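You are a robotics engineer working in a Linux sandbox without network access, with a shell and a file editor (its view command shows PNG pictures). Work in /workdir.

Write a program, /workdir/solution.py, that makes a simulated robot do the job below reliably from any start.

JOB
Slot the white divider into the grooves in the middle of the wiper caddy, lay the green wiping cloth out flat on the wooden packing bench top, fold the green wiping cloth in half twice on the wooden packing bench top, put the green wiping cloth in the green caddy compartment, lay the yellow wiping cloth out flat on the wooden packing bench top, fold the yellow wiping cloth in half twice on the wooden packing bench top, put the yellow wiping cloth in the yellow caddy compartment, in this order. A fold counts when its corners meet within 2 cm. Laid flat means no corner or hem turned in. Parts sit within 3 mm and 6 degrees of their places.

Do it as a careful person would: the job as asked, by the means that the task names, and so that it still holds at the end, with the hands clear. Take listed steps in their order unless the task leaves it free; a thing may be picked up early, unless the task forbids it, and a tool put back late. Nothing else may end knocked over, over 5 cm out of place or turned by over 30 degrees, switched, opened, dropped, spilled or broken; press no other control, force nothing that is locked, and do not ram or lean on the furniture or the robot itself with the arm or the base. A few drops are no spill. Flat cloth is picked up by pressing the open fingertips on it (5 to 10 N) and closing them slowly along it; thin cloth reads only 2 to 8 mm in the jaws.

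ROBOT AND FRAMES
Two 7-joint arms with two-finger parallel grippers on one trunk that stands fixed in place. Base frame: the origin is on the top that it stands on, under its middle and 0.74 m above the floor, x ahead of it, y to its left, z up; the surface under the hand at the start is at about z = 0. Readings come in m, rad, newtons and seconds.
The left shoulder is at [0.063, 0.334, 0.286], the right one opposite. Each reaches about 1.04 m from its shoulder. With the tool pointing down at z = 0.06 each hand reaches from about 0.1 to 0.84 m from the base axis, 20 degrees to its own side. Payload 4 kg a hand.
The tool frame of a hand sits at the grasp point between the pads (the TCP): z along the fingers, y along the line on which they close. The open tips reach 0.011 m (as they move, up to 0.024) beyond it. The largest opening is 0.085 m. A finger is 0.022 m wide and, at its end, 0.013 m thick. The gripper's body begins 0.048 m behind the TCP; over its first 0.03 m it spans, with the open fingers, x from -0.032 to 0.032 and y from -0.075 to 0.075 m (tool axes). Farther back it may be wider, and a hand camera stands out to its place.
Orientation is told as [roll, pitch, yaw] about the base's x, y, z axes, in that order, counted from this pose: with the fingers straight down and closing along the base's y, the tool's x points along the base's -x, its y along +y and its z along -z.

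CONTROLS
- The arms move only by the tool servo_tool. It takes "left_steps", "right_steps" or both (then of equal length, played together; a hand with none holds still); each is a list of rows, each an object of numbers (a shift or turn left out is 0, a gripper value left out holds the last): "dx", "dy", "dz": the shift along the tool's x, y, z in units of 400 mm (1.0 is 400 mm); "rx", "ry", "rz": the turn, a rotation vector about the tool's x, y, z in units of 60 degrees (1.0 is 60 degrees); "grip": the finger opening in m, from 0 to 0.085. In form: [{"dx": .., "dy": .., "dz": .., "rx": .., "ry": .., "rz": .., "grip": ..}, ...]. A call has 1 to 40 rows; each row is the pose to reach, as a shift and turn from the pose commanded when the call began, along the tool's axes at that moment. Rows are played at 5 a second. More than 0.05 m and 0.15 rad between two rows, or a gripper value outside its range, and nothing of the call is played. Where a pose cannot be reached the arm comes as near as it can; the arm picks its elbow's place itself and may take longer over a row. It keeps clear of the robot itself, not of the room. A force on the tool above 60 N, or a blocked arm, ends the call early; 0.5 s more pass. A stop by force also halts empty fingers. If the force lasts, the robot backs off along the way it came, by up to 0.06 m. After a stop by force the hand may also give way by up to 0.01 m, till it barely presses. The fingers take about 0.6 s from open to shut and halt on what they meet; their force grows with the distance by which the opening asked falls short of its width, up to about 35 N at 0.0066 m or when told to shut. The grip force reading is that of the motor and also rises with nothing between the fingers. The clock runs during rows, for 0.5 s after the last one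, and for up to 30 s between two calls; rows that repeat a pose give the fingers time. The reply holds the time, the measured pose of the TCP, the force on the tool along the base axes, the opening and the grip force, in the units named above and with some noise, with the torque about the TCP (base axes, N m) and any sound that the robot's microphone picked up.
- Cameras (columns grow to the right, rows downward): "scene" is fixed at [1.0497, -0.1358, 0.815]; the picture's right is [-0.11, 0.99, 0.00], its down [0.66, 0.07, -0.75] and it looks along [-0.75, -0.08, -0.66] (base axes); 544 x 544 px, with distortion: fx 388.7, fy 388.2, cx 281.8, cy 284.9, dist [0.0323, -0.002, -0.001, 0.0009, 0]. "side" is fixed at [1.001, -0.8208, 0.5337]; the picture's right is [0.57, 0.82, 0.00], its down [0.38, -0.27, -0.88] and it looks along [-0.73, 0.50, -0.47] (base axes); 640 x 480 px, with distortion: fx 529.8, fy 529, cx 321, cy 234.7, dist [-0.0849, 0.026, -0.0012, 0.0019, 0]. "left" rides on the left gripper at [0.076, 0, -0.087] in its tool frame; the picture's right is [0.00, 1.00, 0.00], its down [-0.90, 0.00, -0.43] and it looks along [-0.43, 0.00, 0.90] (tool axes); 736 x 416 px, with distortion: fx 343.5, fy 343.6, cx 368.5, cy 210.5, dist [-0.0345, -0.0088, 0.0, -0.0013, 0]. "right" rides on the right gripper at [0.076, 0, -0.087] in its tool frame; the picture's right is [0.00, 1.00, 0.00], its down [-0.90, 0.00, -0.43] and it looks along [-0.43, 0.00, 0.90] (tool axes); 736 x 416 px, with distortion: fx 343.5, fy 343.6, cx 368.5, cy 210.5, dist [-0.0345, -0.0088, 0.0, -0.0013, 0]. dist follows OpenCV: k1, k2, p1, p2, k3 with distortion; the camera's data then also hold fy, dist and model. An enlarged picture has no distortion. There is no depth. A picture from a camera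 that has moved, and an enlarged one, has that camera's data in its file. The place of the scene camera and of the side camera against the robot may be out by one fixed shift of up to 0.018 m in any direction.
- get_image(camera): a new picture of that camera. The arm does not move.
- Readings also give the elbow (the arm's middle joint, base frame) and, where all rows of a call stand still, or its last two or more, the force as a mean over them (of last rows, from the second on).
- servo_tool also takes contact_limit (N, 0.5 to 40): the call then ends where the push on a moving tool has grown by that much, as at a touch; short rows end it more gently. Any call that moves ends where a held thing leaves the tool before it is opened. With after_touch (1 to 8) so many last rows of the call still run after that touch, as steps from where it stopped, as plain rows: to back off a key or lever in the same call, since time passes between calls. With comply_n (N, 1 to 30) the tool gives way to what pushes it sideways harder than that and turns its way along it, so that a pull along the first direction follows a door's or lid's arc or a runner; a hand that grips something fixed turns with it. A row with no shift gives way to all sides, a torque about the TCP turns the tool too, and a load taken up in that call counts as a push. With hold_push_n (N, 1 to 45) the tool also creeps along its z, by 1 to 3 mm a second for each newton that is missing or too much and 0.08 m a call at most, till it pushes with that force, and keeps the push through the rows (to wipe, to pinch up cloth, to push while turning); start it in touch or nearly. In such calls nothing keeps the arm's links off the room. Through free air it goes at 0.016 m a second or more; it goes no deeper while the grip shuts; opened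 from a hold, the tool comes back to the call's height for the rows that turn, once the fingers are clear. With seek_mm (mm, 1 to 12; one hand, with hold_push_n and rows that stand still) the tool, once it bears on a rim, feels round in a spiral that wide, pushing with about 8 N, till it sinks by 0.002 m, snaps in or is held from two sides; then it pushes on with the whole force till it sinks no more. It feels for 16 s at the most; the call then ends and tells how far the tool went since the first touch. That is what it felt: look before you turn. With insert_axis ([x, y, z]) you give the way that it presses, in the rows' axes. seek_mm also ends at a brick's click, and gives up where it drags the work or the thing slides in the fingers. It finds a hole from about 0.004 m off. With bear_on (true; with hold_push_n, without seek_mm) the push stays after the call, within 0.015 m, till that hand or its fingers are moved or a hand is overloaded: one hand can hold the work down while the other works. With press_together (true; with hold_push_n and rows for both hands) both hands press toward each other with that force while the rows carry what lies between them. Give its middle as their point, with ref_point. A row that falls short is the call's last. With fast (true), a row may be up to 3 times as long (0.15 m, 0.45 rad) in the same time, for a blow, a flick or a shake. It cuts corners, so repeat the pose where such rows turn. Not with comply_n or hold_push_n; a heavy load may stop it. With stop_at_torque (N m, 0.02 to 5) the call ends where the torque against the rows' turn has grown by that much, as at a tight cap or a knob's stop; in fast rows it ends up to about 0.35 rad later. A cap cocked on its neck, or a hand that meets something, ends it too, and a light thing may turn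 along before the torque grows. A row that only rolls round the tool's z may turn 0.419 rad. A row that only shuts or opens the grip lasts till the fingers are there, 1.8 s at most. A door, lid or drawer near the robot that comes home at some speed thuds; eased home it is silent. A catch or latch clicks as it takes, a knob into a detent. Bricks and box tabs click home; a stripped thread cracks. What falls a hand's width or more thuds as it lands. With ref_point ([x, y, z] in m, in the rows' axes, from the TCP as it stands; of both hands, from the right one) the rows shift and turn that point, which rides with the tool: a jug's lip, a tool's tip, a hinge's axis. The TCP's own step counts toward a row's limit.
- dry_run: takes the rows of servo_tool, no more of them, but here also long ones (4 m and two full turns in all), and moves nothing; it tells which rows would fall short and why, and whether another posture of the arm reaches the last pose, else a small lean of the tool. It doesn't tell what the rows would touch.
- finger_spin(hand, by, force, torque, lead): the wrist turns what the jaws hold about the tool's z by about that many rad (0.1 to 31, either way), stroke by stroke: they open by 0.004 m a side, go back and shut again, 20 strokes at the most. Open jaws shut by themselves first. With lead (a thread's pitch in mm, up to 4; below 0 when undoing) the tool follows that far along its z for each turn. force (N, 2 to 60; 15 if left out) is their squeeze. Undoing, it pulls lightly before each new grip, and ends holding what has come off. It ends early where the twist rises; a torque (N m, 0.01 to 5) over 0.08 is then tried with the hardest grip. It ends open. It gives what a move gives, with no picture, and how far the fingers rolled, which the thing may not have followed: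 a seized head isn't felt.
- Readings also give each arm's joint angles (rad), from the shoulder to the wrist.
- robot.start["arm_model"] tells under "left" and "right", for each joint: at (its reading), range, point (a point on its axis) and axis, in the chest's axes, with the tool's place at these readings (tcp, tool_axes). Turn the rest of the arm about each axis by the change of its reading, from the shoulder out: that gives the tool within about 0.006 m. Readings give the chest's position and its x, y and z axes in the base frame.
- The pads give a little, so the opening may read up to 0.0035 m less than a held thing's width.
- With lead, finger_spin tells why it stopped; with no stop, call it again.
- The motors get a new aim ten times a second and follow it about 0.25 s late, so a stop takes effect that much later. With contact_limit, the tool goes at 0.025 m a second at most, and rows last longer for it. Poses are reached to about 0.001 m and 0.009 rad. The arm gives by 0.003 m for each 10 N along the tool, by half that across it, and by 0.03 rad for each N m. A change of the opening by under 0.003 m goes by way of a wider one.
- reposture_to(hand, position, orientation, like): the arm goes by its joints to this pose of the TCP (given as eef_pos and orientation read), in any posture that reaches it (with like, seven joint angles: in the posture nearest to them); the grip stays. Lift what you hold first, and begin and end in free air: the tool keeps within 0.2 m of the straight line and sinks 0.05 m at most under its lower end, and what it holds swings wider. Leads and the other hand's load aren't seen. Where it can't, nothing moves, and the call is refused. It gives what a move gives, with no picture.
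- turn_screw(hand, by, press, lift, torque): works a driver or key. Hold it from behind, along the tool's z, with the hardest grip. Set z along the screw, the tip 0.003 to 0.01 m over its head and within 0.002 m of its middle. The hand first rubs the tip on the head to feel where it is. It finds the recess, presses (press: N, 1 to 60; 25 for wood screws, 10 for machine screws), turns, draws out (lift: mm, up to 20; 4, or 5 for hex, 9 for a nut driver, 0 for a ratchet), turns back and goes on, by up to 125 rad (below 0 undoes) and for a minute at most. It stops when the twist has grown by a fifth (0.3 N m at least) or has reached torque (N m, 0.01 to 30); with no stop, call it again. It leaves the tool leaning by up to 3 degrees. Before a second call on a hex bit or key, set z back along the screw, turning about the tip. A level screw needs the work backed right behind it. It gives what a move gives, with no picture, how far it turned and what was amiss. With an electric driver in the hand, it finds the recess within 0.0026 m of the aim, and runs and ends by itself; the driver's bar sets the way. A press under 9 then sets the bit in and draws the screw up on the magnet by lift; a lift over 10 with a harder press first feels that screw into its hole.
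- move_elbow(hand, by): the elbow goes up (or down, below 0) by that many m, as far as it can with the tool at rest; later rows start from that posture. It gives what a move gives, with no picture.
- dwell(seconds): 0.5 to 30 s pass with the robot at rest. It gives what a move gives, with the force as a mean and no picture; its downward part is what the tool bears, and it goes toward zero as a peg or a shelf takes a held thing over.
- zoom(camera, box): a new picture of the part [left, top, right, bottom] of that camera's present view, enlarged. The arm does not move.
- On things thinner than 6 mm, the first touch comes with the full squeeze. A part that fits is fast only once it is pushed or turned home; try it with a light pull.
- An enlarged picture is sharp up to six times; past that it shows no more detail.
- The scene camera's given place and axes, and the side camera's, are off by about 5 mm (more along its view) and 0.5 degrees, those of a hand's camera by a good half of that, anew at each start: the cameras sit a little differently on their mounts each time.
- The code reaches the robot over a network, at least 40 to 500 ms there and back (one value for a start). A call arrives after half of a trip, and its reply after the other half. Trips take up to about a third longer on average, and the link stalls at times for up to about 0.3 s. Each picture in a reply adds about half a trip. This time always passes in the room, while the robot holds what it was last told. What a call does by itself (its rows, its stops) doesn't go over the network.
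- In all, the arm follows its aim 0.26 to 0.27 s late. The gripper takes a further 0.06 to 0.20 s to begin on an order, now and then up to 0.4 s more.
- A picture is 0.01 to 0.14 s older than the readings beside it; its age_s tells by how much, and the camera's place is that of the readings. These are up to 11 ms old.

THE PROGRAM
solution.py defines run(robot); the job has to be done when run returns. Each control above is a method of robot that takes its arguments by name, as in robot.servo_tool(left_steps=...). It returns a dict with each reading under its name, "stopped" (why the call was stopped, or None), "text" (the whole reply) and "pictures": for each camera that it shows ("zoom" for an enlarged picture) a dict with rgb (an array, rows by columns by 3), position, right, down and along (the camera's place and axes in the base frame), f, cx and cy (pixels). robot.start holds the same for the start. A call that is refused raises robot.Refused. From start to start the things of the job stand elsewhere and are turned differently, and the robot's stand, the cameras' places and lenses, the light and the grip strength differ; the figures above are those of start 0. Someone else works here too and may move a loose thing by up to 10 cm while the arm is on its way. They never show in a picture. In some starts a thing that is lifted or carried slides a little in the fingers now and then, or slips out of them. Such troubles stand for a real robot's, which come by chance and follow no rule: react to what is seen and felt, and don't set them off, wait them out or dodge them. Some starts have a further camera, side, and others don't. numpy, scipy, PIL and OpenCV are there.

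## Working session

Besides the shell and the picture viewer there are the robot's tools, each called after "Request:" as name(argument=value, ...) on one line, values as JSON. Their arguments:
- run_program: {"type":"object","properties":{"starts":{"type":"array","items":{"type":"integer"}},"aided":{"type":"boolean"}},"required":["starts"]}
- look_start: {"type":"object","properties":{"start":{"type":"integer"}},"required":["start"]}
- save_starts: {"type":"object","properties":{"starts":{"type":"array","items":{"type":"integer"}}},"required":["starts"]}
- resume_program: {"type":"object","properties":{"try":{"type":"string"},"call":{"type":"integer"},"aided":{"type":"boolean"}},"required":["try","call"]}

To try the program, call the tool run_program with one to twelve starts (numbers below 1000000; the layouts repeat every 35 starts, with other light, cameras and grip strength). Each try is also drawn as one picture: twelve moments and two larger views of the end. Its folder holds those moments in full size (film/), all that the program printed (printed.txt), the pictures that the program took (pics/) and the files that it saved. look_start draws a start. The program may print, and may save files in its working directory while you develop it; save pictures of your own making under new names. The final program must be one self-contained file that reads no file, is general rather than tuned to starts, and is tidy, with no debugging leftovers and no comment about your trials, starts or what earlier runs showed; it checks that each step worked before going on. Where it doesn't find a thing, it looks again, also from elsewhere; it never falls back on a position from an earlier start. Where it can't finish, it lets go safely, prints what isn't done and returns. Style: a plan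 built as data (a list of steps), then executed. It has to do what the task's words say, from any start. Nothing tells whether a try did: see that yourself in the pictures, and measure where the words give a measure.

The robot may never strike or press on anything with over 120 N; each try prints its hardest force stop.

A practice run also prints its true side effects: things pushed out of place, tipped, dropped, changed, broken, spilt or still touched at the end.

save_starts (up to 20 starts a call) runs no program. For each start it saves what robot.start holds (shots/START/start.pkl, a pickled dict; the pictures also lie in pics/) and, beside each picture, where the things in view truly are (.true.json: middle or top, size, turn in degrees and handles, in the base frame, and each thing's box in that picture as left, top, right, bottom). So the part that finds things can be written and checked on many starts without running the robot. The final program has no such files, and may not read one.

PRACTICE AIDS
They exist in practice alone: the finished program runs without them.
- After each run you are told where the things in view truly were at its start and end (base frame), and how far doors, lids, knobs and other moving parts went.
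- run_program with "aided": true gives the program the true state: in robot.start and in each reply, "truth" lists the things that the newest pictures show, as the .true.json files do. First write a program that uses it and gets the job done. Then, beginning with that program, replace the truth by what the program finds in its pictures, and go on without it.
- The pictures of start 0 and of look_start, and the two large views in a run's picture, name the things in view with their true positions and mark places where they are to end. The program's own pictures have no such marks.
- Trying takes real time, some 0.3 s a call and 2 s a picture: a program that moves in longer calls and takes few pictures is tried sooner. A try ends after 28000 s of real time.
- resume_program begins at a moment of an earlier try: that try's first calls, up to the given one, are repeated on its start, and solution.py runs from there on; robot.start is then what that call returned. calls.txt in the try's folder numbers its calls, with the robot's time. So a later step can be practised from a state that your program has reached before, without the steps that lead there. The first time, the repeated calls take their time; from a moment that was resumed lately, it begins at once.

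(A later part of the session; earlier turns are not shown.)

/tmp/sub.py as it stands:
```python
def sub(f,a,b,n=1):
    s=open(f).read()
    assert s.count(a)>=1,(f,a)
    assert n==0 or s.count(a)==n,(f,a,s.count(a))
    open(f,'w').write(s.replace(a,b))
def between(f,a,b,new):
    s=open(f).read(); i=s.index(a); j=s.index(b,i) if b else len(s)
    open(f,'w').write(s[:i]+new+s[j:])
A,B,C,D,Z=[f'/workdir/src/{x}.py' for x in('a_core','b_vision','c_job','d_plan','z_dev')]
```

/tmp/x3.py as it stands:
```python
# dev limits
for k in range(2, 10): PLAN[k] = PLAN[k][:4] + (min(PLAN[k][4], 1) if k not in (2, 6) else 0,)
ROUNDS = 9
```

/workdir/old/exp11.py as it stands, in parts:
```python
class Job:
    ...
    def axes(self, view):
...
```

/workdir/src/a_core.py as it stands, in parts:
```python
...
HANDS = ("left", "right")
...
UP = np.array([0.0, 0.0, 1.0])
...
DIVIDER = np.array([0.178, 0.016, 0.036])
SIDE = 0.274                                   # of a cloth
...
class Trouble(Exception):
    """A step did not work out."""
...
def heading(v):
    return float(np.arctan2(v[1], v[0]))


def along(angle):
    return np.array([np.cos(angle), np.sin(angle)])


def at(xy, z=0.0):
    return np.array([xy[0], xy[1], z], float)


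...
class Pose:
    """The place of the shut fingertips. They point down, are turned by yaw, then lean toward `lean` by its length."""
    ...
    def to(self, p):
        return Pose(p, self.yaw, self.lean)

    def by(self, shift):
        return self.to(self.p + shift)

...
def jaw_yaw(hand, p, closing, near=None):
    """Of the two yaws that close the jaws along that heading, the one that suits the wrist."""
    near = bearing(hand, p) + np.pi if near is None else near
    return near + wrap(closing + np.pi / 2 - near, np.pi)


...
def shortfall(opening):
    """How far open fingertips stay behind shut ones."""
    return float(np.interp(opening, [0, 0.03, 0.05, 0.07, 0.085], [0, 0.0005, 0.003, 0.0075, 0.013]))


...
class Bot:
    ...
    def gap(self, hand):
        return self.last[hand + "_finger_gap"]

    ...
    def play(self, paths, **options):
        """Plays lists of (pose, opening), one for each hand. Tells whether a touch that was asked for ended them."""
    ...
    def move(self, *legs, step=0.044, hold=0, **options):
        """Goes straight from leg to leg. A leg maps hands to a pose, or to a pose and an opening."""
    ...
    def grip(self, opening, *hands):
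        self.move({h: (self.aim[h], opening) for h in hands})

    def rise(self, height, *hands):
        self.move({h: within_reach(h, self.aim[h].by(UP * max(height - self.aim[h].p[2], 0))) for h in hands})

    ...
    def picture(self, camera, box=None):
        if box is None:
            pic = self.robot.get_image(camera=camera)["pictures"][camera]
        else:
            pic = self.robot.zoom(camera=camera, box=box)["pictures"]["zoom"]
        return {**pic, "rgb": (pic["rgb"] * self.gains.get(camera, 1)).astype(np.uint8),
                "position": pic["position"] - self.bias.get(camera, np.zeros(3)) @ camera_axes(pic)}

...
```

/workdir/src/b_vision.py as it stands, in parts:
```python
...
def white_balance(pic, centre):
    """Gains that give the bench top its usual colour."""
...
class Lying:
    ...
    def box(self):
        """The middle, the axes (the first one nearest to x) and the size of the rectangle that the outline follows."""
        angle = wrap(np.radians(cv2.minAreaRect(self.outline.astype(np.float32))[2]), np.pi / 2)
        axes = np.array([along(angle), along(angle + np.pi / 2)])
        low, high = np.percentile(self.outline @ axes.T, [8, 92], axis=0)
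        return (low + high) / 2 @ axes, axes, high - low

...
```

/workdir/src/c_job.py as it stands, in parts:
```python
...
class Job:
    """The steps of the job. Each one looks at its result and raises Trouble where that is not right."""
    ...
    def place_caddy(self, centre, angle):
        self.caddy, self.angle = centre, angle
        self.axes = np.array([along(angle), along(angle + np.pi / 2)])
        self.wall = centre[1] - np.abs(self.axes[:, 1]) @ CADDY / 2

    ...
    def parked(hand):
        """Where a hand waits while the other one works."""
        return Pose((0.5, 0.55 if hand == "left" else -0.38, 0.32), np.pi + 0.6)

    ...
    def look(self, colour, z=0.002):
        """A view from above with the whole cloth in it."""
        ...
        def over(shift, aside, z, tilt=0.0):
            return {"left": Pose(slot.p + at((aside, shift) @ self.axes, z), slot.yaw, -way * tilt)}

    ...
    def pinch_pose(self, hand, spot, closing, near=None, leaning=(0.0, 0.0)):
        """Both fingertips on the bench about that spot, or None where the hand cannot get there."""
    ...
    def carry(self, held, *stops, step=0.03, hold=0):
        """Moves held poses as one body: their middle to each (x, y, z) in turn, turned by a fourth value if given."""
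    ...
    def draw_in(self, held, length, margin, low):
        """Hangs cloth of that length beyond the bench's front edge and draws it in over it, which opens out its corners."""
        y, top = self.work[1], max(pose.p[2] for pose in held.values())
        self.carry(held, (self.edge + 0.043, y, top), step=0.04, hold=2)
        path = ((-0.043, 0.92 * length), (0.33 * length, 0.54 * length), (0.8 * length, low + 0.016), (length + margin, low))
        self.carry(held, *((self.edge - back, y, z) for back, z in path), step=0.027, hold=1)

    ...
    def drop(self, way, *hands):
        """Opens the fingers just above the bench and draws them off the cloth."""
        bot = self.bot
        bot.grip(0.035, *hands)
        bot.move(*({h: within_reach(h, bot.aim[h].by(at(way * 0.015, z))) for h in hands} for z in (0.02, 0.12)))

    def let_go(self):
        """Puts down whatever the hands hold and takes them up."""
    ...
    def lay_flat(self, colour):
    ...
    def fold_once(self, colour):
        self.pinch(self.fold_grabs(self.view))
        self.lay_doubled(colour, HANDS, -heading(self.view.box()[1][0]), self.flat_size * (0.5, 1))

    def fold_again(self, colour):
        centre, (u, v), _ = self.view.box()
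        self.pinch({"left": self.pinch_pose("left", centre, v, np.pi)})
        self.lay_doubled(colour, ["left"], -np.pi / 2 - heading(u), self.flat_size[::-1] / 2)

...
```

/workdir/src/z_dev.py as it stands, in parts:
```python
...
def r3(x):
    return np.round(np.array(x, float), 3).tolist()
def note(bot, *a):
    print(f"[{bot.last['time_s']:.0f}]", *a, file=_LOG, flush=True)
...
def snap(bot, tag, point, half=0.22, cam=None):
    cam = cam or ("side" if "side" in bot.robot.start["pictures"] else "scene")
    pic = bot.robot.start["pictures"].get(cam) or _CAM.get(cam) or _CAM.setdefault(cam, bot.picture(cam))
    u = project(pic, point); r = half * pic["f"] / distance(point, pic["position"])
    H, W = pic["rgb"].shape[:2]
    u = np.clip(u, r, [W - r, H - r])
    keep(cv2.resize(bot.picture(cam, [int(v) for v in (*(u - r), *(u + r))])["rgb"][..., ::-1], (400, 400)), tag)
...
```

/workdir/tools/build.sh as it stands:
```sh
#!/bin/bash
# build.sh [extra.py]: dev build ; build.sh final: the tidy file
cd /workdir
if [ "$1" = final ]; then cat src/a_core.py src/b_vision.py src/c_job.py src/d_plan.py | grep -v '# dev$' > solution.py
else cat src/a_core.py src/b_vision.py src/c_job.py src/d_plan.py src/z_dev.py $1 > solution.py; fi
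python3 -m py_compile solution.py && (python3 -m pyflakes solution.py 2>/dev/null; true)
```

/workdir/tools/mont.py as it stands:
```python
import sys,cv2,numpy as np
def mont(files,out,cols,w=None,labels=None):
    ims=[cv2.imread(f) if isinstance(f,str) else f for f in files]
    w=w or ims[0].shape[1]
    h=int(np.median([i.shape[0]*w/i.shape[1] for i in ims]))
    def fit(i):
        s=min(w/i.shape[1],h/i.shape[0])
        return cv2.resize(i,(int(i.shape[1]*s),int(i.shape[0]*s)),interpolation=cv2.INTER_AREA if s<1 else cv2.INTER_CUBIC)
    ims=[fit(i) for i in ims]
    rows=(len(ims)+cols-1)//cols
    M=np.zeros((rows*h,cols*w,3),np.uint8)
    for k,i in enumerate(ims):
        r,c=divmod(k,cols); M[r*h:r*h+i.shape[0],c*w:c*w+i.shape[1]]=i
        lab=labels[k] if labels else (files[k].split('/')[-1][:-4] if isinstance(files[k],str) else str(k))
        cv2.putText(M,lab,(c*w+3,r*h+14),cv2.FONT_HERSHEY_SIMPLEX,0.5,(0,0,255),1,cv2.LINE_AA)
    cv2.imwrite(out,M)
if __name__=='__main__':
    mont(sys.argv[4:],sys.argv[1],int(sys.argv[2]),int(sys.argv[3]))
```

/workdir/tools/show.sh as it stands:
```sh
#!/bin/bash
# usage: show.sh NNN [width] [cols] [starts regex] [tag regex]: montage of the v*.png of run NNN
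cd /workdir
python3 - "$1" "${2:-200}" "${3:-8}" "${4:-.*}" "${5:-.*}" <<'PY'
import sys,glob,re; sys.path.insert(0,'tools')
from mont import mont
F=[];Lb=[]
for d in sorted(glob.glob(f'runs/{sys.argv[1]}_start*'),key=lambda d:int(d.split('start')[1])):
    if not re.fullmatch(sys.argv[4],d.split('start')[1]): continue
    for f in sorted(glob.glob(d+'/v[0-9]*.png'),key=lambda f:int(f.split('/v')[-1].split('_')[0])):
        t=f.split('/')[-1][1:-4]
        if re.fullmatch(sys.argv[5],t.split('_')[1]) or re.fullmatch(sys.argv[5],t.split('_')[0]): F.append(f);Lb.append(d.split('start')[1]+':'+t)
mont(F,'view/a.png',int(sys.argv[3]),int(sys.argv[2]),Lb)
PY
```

View /workdir/view/a.png

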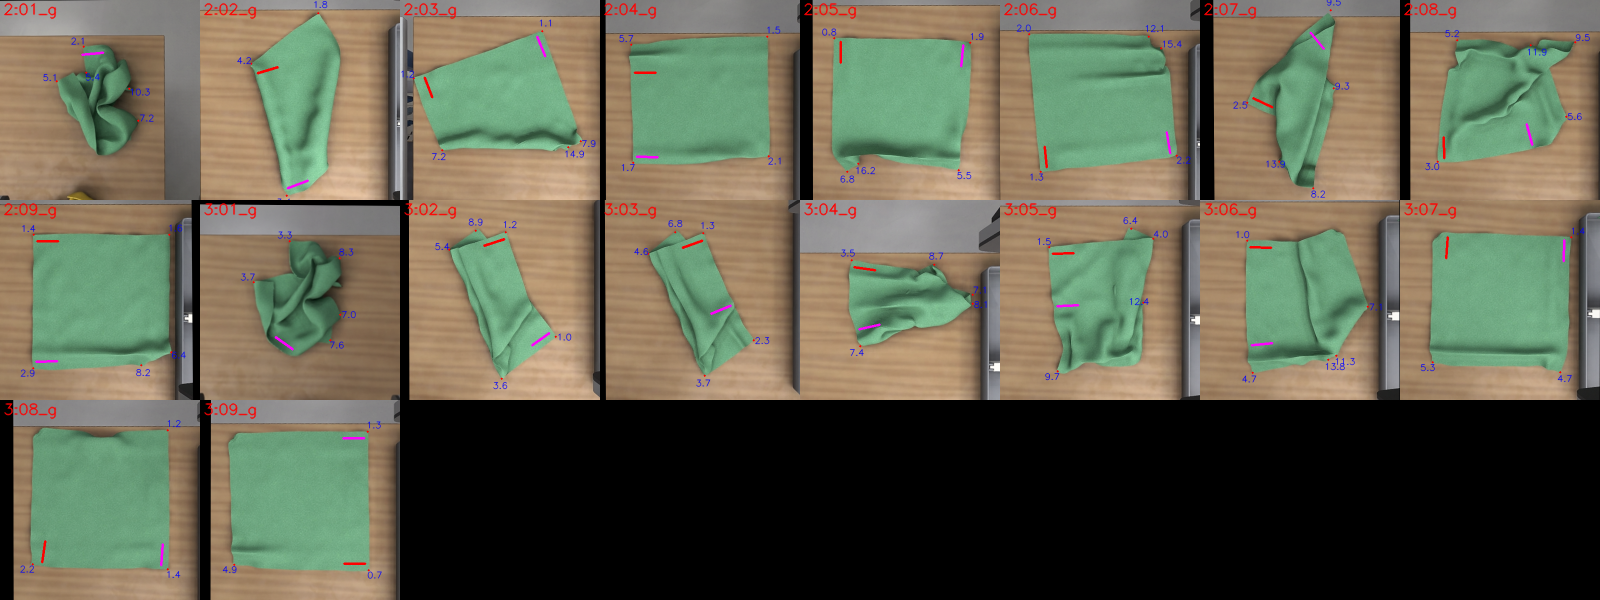

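```bash
cd /workdir && python3 - <<'E'
exec(open('/tmp/sub.py').read())
between(C,'            for shift in (0.002, 0.0045):','        raise Trouble("the divider did not go down in its grooves")','''            bot.move(over(0.002, aside, 0.0365, 0.045), step=0.002, hold=1)
            bot.move(over(0.0015, aside, 0.031), over(0.0005, aside, 0.02), over(0.0005, aside, -0.004), contact_limit=8)
            note(bot, "in", r3(bot.aim["left"].p), bot.last["left_ft_force"])  # dev
            if bot.aim["left"].p[2] > slot.p[2] + 0.004:
                stuck, swings = bot.aim["left"], 0.025 * np.sin(np.linspace(0, 2 * np.pi, 25))
                bot.play({"left": [(Pose(stuck.p + at(self.axes[0] * s * DIVIDER[0] / 2), stuck.yaw + s), None) for s in swings]}, hold_push_n=7)
                bot.move(over(0, aside, -0.004), contact_limit=8)
                note(bot, "in wiggled", r3(bot.aim["left"].p), bot.last["left_ft_force"])  # dev
            if bot.aim["left"].p[2] < slot.p[2] + 0.004:
                return
            break
''')
E
cat > /tmp/xlib.py <<'E'
def setup(robot, caddy=(0.345, 0.315), work=(0.4, 0.04), side=-1, edge=0.56):
    job = Job(robot); job.place_caddy(np.array(caddy), 0.0); job.edge = edge; job.work = np.array(work); job.side = side
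    job.half = {"green": 1, "yellow": -1}
    for h in HANDS:
        job.bot.gains[h] = white_balance(job.bot.picture(h), job.bot.aim[h].p[:2] * (0.8, 0.5))
    job.where["green"] = job.work
    return job
def clasp(job, hand, rim, inward, depth=0.026, opening=0.042, tilt=0.12, push=8):
    bot = job.bot
    spot = rim + inward * (depth - opening / 2)
    g = Pose(at(spot, 0.002), jaw_yaw(hand, spot, heading(inward), np.pi + 0.01), inward * tilt)
    bot.move({h: job.parked(h) for h in HANDS} | {hand: (g.by(0.1 * UP), opening)}, {hand: g.by(0.03 * UP)}, {hand: g.by(0.012 * UP)})
    bot.play({hand: [(g.by(0.006 * UP), opening)] * 6}, hold_push_n=push)
    a = bot.aim[hand]; note(bot, "pressed", r3(a.p))
    snap(bot, "pressed", [*rim, 0.01], 0.07, cam=CAM)
    gaps = np.r_[np.linspace(opening, 0, 9)[1:], 0]
    bot.play({hand: [(Pose(a.p + at(inward * (opening - max(gap, 0.008)) / 2), a.yaw, a.lean), gap) for gap in gaps]}, hold_push_n=push)
    bot.move({hand: (bot.aim[hand], 0)}, hold=1)
    note(bot, "clasp", depth, opening, tilt, r3(bot.aim[hand].p), bot.gap(hand))
    snap(bot, "shut", [*rim, 0.01], 0.07, cam=CAM)
def trial(job, **k):
    bot = job.bot
    centre, (u, v), size = job.view.box()
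    clasp(job, "left", centre - u * size[0] / 2, u, **k)
    held = job.held("left"); p = held["left"].p[:2]
    job.carry(held, (*p, 0.02), (*(p + 0.04 * u), 0.08), (*(p + 0.08 * u), 0.14, -heading(u)), step=0.025, hold=1)
    snap(bot, "hang", [*(p + 0.08 * u), 0.08], 0.1, cam=CAM)
    job.draw_in(job.held("left"), 0.112, 0.035, 0.012)
    job.drop(-along(0), "left")
    job.where["green"] = np.array([job.edge - 0.1, job.work[1]])
    job.look("green", 0.007)
CAM = "side"
E
cat /tmp/xlib.py > /tmp/x4.py; cat >> /tmp/x4.py <<'E'
def _run(robot):
    global CAM
    job = setup(robot)
    try: job.bot.picture("side")
    except Exception: CAM = "scene"
    job.flat_size = job.look("green").box()[2]
    for f in (job.fold_once, job.fold_again):
        try: f("green")
        except Trouble as t: note(job.bot, t)
    trial(job)
    trial(job, tilt=0.0)
    trial(job, depth=0.034, opening=0.05)
E
tools/build.sh /tmp/x4.py
```

```text
(no output)
```

Request:
resume_program(try="024_start8", call=27, aided=true)

```text
start 8: the program ran to its end; ended at 113 s after 23 calls; force stops 0; side effects: wc green is still touched; picture: runs/034_start8/film.png
truly, at the start (base frame, m): white divider middle [0.415, 0.525, 0.018], turned 48.0 degrees; green wiping cloth middle [0.404, -0.317, 0.016]; wooden packing bench top top [0.17, 0.175, 0.0], turned -90.0 degrees; green caddy compartment top [0.44, 0.315, 0.004], turned 90.0 degrees; yellow wiping cloth middle [0.132, -0.185, 0.021]; yellow caddy compartment top [0.25, 0.315, 0.004], turned 90.0 degrees; wiper caddy middle [0.345, 0.315, 0.02], turned 90.0 degrees
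truly, at the end (base frame, m): white divider middle [0.415, 0.525, 0.018], turned 48.0 degrees; green wiping cloth middle [0.523, -0.361, 0.197]; wooden packing bench top top [0.17, 0.175, 0.0], turned -90.0 degrees; green caddy compartment top [0.44, 0.315, 0.004], turned 90.0 degrees; yellow wiping cloth middle [0.132, -0.185, 0.021]; yellow caddy compartment top [0.25, 0.315, 0.004], turned 90.0 degrees; wiper caddy middle [0.345, 0.315, 0.02], turned 90.0 degrees; loose chain link middle [0.403, 0.0, -0.193], turned 94.0 degrees; white crossbar middle [0.402, 0.185, -0.199], turned 93.0 degrees; white crossbar middle [0.402, 0.237, -0.199], turned 86.0 degrees
EXC Trouble('the cloth slipped out of the fingers')
```

```bash
cd /workdir; cut -c1-200 runs/034_start8/log.txt | grep -v "^ *File\|^    " | head -20; tools/show.sh 034 250 6
```

```text
[74] look 1 g area 0.914 at [0.354, 0.018] flaws [1.0, 1.3, 2.3, 9.4] hems [2.0] box [0.272, 0.268] misfit [0.039, 0.056] relief 0.12
[90] pinch [('l', [0.346, 0.135, 0.002], [-0.0, 0.0], 0.0058), ('r', [0.351, -0.106, 0.002], [-0.0, 0.0], 0.0024)]
[91]   !left p=[0.347, 0.134, 0.037] miss=0.103 0.03 f=[-0.1, -0.8, 1.6] gap=0.0 q=[0.6, 0.51, 0.01, 2.17, -0.01, 0.45, -2.18] stopped in row 3 (left hand): the held thing left the tool; the commanded
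[91]   !right p=[0.354, -0.106, 0.037] miss=0.103 0.03 f=[0.9, 0.8, 1.3] gap=0.0024 q=[0.61, 0.54, -0.05, 2.1, 0.04, 0.49, 0.91] stopped in row 3 (left hand): the held thing left the tool; the command
[91] stopped in row 3 (left hand): the held thing left the tool; the commanded pose is now the measured one
[95]   !left p=[0.351, 0.014, 0.02] miss=0.014 0.09 f=[-2.4, 13.4, 31.5] gap=0.0417 q=[0.52, 0.68, -0.38, 1.97, 0.4, 0.49, -1.18] None
[100] pinch [('l', [0.347, 0.02, 0.038], [-0.0, -0.0], 0.0001)]
[101] a pinch missed the cloth
[106] pressed [0.218, 0.011, 0.001]
[110] clasp 0.026 0.042 0.12 [0.234, 0.011, 0.001] 0.0002
Traceback (most recent call last):
<run_path>.Trouble: the cloth slipped out of the fingers
```

View /workdir/view/a.png

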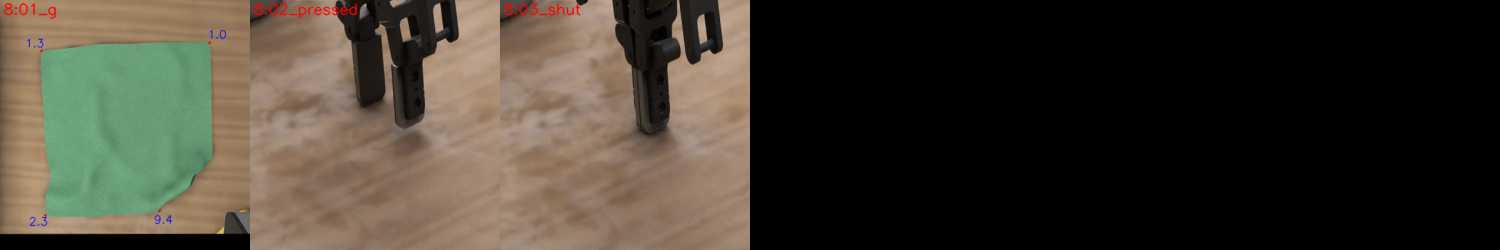

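```bash
cd /workdir && cat /tmp/xlib.py > /tmp/x4.py; cat >> /tmp/x4.py <<'E'
def _run(robot):
    global CAM
    job = setup(robot)
    try: job.bot.picture("side")
    except Exception: CAM = "scene"
    for _ in range(3):
        try:
            job.lay_flat("green"); job.fold_once("green"); job.fold_again("green"); break
        except Trouble as t: note(job.bot, t); job.let_go()
    note(job.bot, "FOLDED")
    trial(job)
    trial(job, tilt=0.0)
    trial(job, depth=0.034, opening=0.05)
E
tools/build.sh /tmp/x4.py
```

```text
(no output)
```

Request:
resume_program(try="024_start8", call=27, aided=true)

```text
start 8: the program ran to its end; ended at 248 s after 85 calls; force stops 0; side effects: none; picture: runs/035_start8/film.png
truly, at the start (base frame, m): white divider middle [0.415, 0.525, 0.018], turned 48.0 degrees; green wiping cloth middle [0.404, -0.317, 0.016]; wooden packing bench top top [0.17, 0.175, 0.0], turned -90.0 degrees; green caddy compartment top [0.44, 0.315, 0.004], turned 90.0 degrees; yellow wiping cloth middle [0.132, -0.185, 0.021]; yellow caddy compartment top [0.25, 0.315, 0.004], turned 90.0 degrees; wiper caddy middle [0.345, 0.315, 0.02], turned 90.0 degrees
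truly, at the end (base frame, m): white divider middle [0.415, 0.525, 0.018], turned 48.0 degrees; green wiping cloth middle [0.499, 0.023, 0.008]; wooden packing bench top top [0.17, 0.175, 0.0], turned -90.0 degrees; green caddy compartment top [0.44, 0.315, 0.004], turned 90.0 degrees; yellow wiping cloth middle [0.132, -0.185, 0.021]; yellow caddy compartment top [0.25, 0.315, 0.004], turned 90.0 degrees; wiper caddy middle [0.345, 0.315, 0.02], turned 90.0 degrees
```

```bash
cd /workdir; python3 tools/brief.py 035; tools/show.sh 035 220 7
```

```text
== 8
74 #1g a0.92 272,268 m39,56 r0.13 R c2.9 s0.26 t1.6 w-1 g5.4/4.6
114 #2g a0.99 272,272 m4,4 r0.07 FLAT g2.3/2.2
140 #3g a0.50 138,275 m4,6 r0.08 FOLD extra [0.002,0.003] g2.7
166 #5g a0.28 149,150 m14,17 r0.64 FOLD extra [0.013,0.013] FOLDED pressed [0.399,0.042,0.002] clasp 0.026 0.042 0.12 [0.415,0.043,0.002] 0.0068
195 #10g a0.28 pressed [0.408,0.041,0.001] clasp 0.026 0.042 0.0 [0.423,0.041,0.003] 0.0018
220 #14g a0.35 pressed [0.418,0.065,0.001] clasp 0.034 0.05 0.12 [0.44,0.063,0.002] 0.0067
248 #18g a0.35
```

View /workdir/view/a.png

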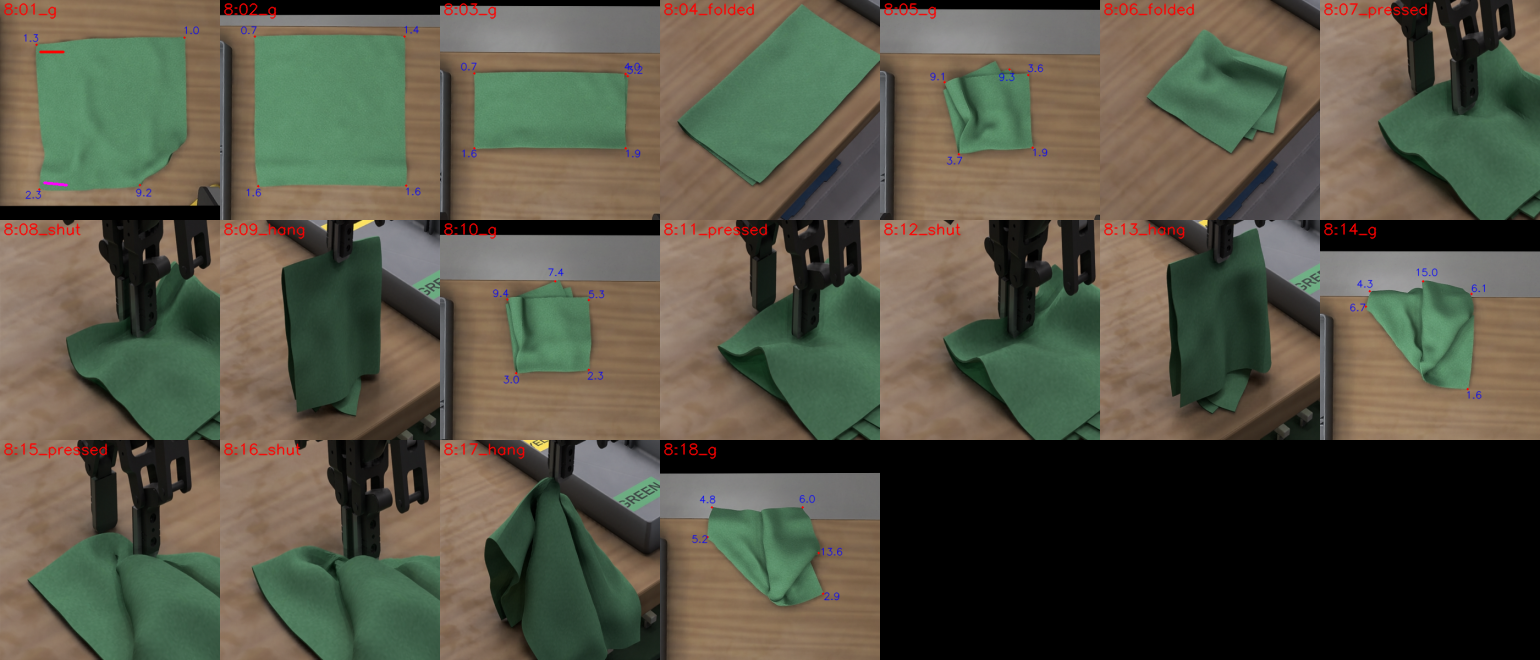

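```bash
cd /workdir && awk '$2>128 && $2<152' runs/035_start8/calls.txt; cat /tmp/xlib.py > /tmp/xa.py; cat >> /tmp/xa.py <<'E'
def press_pinch(job, hand, spot, closing, opening, push, rows=8):
    bot = job.bot
    g = job.pinch_pose(hand, spot, closing, np.pi)
    ab = lambda z: g.by(z * UP + g.R[:, 2] * shortfall(opening))
    bot.move({"right": job.parked("right"), hand: (ab(0.1), opening)}, *({hand: ab(z)} for z in (0.04, 0.02, 0.008)))
    bot.play({hand: [(ab(0.004), opening)] * 6}, hold_push_n=push)
    z = bot.aim[hand].p[2]
    gaps = np.r_[np.linspace(opening, 0, rows + 1)[1:], 0]
    bot.play({hand: [(bot.aim[hand], gap) for gap in gaps]}, hold_push_n=push)
    bot.move({hand: (bot.aim[hand], 0)}, hold=1)
    note(bot, "pp", opening, push, round(z, 4), round(bot.aim[hand].p[2], 4), bot.gap(hand))
def second(robot, opening=0.042, push=8, du=0.0, dv=0.0, rows=8):
    job = setup(robot); bot = job.bot
    job.where["green"] = np.array([0.46, 0.04])
    centre, (u, v), size = job.look("green", 0.003).box()
    press_pinch(job, "left", centre + du * u + dv * v, v, opening, push, rows)
    held = job.held("left"); m = held["left"].p[:2]
    job.carry(held, (*m, 0.06), step=0.025, hold=1)
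    snap(bot, "lift", [*m, 0.03], 0.11, cam="scene")
    job.carry(held, (*m, 0.1), (*m, 0.14, -np.pi / 2 - heading(u)), step=0.025)
    snap(bot, "hang", [*m, 0.08], 0.11, cam="scene")
    job.draw_in(job.held("left"), (SIDE - opening) / 2, 0.035, 0.012)
    job.drop(-along(0), "left")
    job.look("green", 0.007)
    return job
E
cat > tools/var.sh <<'E'
#!/bin/bash
# var.sh lib 'python body of _run'
cd /workdir; cat $1 > /tmp/xv.py; echo "def _run(robot): $2" >> /tmp/xv.py; tools/build.sh /tmp/xv.py
E
chmod +x tools/var.sh; tools/var.sh /tmp/xa.py 'second(robot, push=14)'
```

```text
50 129.6 s servo_tool
51 132.8 s servo_tool
52 134.1 s servo_tool
53 136.2 s servo_tool
54 139.6 s servo_tool
55 139.6 s zoom
56 140.3 s get_image
57 140.4 s zoom
58 144.5 s servo_tool
59 146.5 s servo_tool
60 149.3 s servo_tool
61 150.3 s servo_tool
```

Request:
resume_program(try="035_start8", call=55, aided=true)

```text
start 8: the program ran to its end; ended at 174 s after 19 calls; force stops 0; side effects: none; picture: runs/036_start8/film.png
truly, at the start (base frame, m): white divider middle [0.415, 0.525, 0.018], turned 48.0 degrees; green wiping cloth middle [0.404, -0.317, 0.016]; wooden packing bench top top [0.17, 0.175, 0.0], turned -90.0 degrees; green caddy compartment top [0.44, 0.315, 0.004], turned 90.0 degrees; yellow wiping cloth middle [0.132, -0.185, 0.021]; yellow caddy compartment top [0.25, 0.315, 0.004], turned 90.0 degrees; wiper caddy middle [0.345, 0.315, 0.02], turned 90.0 degrees
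truly, at the end (base frame, m): white divider middle [0.415, 0.525, 0.018], turned 48.0 degrees; green wiping cloth middle [0.482, 0.055, 0.012]; wooden packing bench top top [0.17, 0.175, 0.0], turned -90.0 degrees; green caddy compartment top [0.44, 0.315, 0.004], turned 90.0 degrees; yellow wiping cloth middle [0.132, -0.185, 0.021]; yellow caddy compartment top [0.25, 0.315, 0.004], turned 90.0 degrees; wiper caddy middle [0.345, 0.315, 0.02], turned 90.0 degrees
```

```bash
cd /workdir; python3 tools/brief.py 036; tools/show.sh 036 250 7
```

```text
== 8
141 #1g a0.51 141,282 m17,18 r0.39 pp 0.042 14 0.0 0.0022 0.0068
174 #4g a0.32
```

View /workdir/view/a.png

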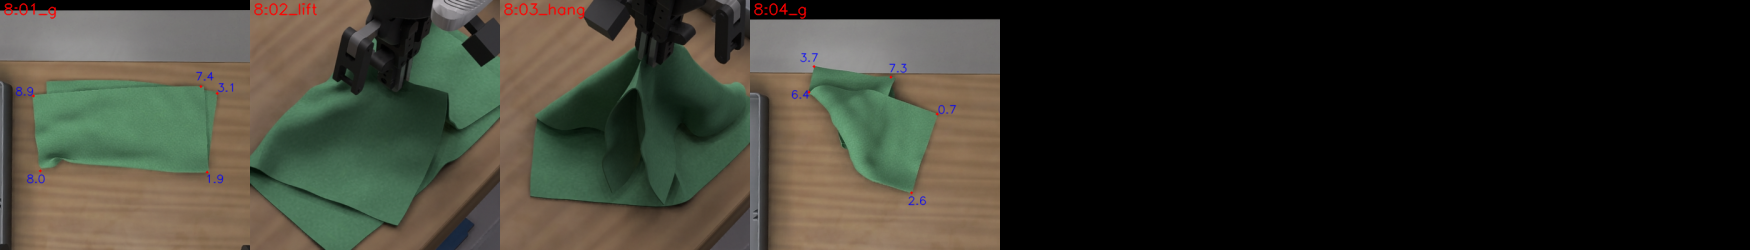

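```bash
cd /workdir && cat >> /tmp/xa.py <<'E'
def probe(robot, *variants):
    job = setup(robot); bot = job.bot
    job.where["green"] = np.array([0.46, 0.04])
    centre, (u, v), size = job.look("green", 0.003).box()
    for opening, push, du, dv, rows in variants:
        press_pinch(job, "left", centre + du * u + dv * v, v, opening, push, rows)
        a = bot.aim["left"]
        try: bot.move({"left": a.by(0.045 * UP)}, step=0.025, hold=1)
        except Trouble: pass
        snap(bot, f"o{opening * 1000:.0f}p{push}u{du * 1000:.0f}", [*a.p[:2] + (0.04, 0), 0.02], 0.08, cam="side")
        bot.move({"left": a.by(0.004 * UP)}, step=0.025)
        bot.play({"left": [(bot.aim["left"], gap) for gap in np.r_[0, 0, np.linspace(0.01, opening + 0.012, 7)]]}, hold_push_n=4)
        bot.rise(0.06, "left")
E
tools/var.sh /tmp/xa.py 'probe(robot, (0.042,5,0,0,8), (0.042,8,0,-0.06,8), (0.042,3,0,0.06,8), (0.06,5,0,0,10), (0.042,5,-0.035,-0.05,8), (0.042,8,-0.035,0.05,8))'
```

```text
(no output)
```

Request:
resume_program(try="035_start8", call=55, aided=true)

```text
start 8: the program ran to its end; ended at 261 s after 59 calls; force stops 0; side effects: none; picture: runs/037_start8/film.png
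truly, at the start (base frame, m): white divider middle [0.415, 0.525, 0.018], turned 48.0 degrees; green wiping cloth middle [0.404, -0.317, 0.016]; wooden packing bench top top [0.17, 0.175, 0.0], turned -90.0 degrees; green caddy compartment top [0.44, 0.315, 0.004], turned 90.0 degrees; yellow wiping cloth middle [0.132, -0.185, 0.021]; yellow caddy compartment top [0.25, 0.315, 0.004], turned 90.0 degrees; wiper caddy middle [0.345, 0.315, 0.02], turned 90.0 degrees
truly, at the end (base frame, m): white divider middle [0.415, 0.525, 0.018], turned 48.0 degrees; green wiping cloth middle [0.463, 0.035, 0.006]; wooden packing bench top top [0.17, 0.175, 0.0], turned -90.0 degrees; green caddy compartment top [0.44, 0.315, 0.004], turned 90.0 degrees; yellow wiping cloth middle [0.132, -0.185, 0.021]; yellow caddy compartment top [0.25, 0.315, 0.004], turned 90.0 degrees; wiper caddy middle [0.345, 0.315, 0.02], turned 90.0 degrees; white crossbar middle [0.402, 0.185, -0.199], turned 93.0 degrees; loose chain link middle [0.403, 0.0, -0.193], turned 94.0 degrees; white crossbar middle [0.402, 0.237, -0.199], turned 86.0 degrees; white crossbar middle [0.402, 0.289, -0.199], turned 90.0 degrees; white crossbar middle [0.402, 0.341, -0.199], turned 93.0 degrees; chain kit board middle [0.31, 0.315, -0.215], turned 90.0 degrees; white crossbar middle [0.402, 0.393, -0.199], turned 86.0 degrees; white crossbar middle [0.402, 0.445, -0.199], turned 90.0 degrees
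```

```bash
cd /workdir; python3 tools/brief.py 037; tools/show.sh 037 350 4
```

```text
== 8
141 #1g a0.51 141,281 m16,17 r0.39 pp 0.042 5 0.0003 0.0023 0.0022 pp 0.042 8 0.0006 0.0033 0.0064
   173 !left p=[0.464,-0.017,0.046] miss=0.003 0.00 f=[0.3,-0.3,0.1] gap=0.0003 q=[0.62,0.79,-0.16,1.5,0.14,0.86,-0.79] stopped in row 3 (left hand): the held thing left the too pp 0.042 3 0.001 0.0029 0.0059 pp 0.06 5 -0.0034 0.0022 0.0033 pp 0.042 5 0.0002 0.0021 0.0019 pp 0.042 8 0.0002 0.0022 0.0047
```

View /workdir/view/a.png

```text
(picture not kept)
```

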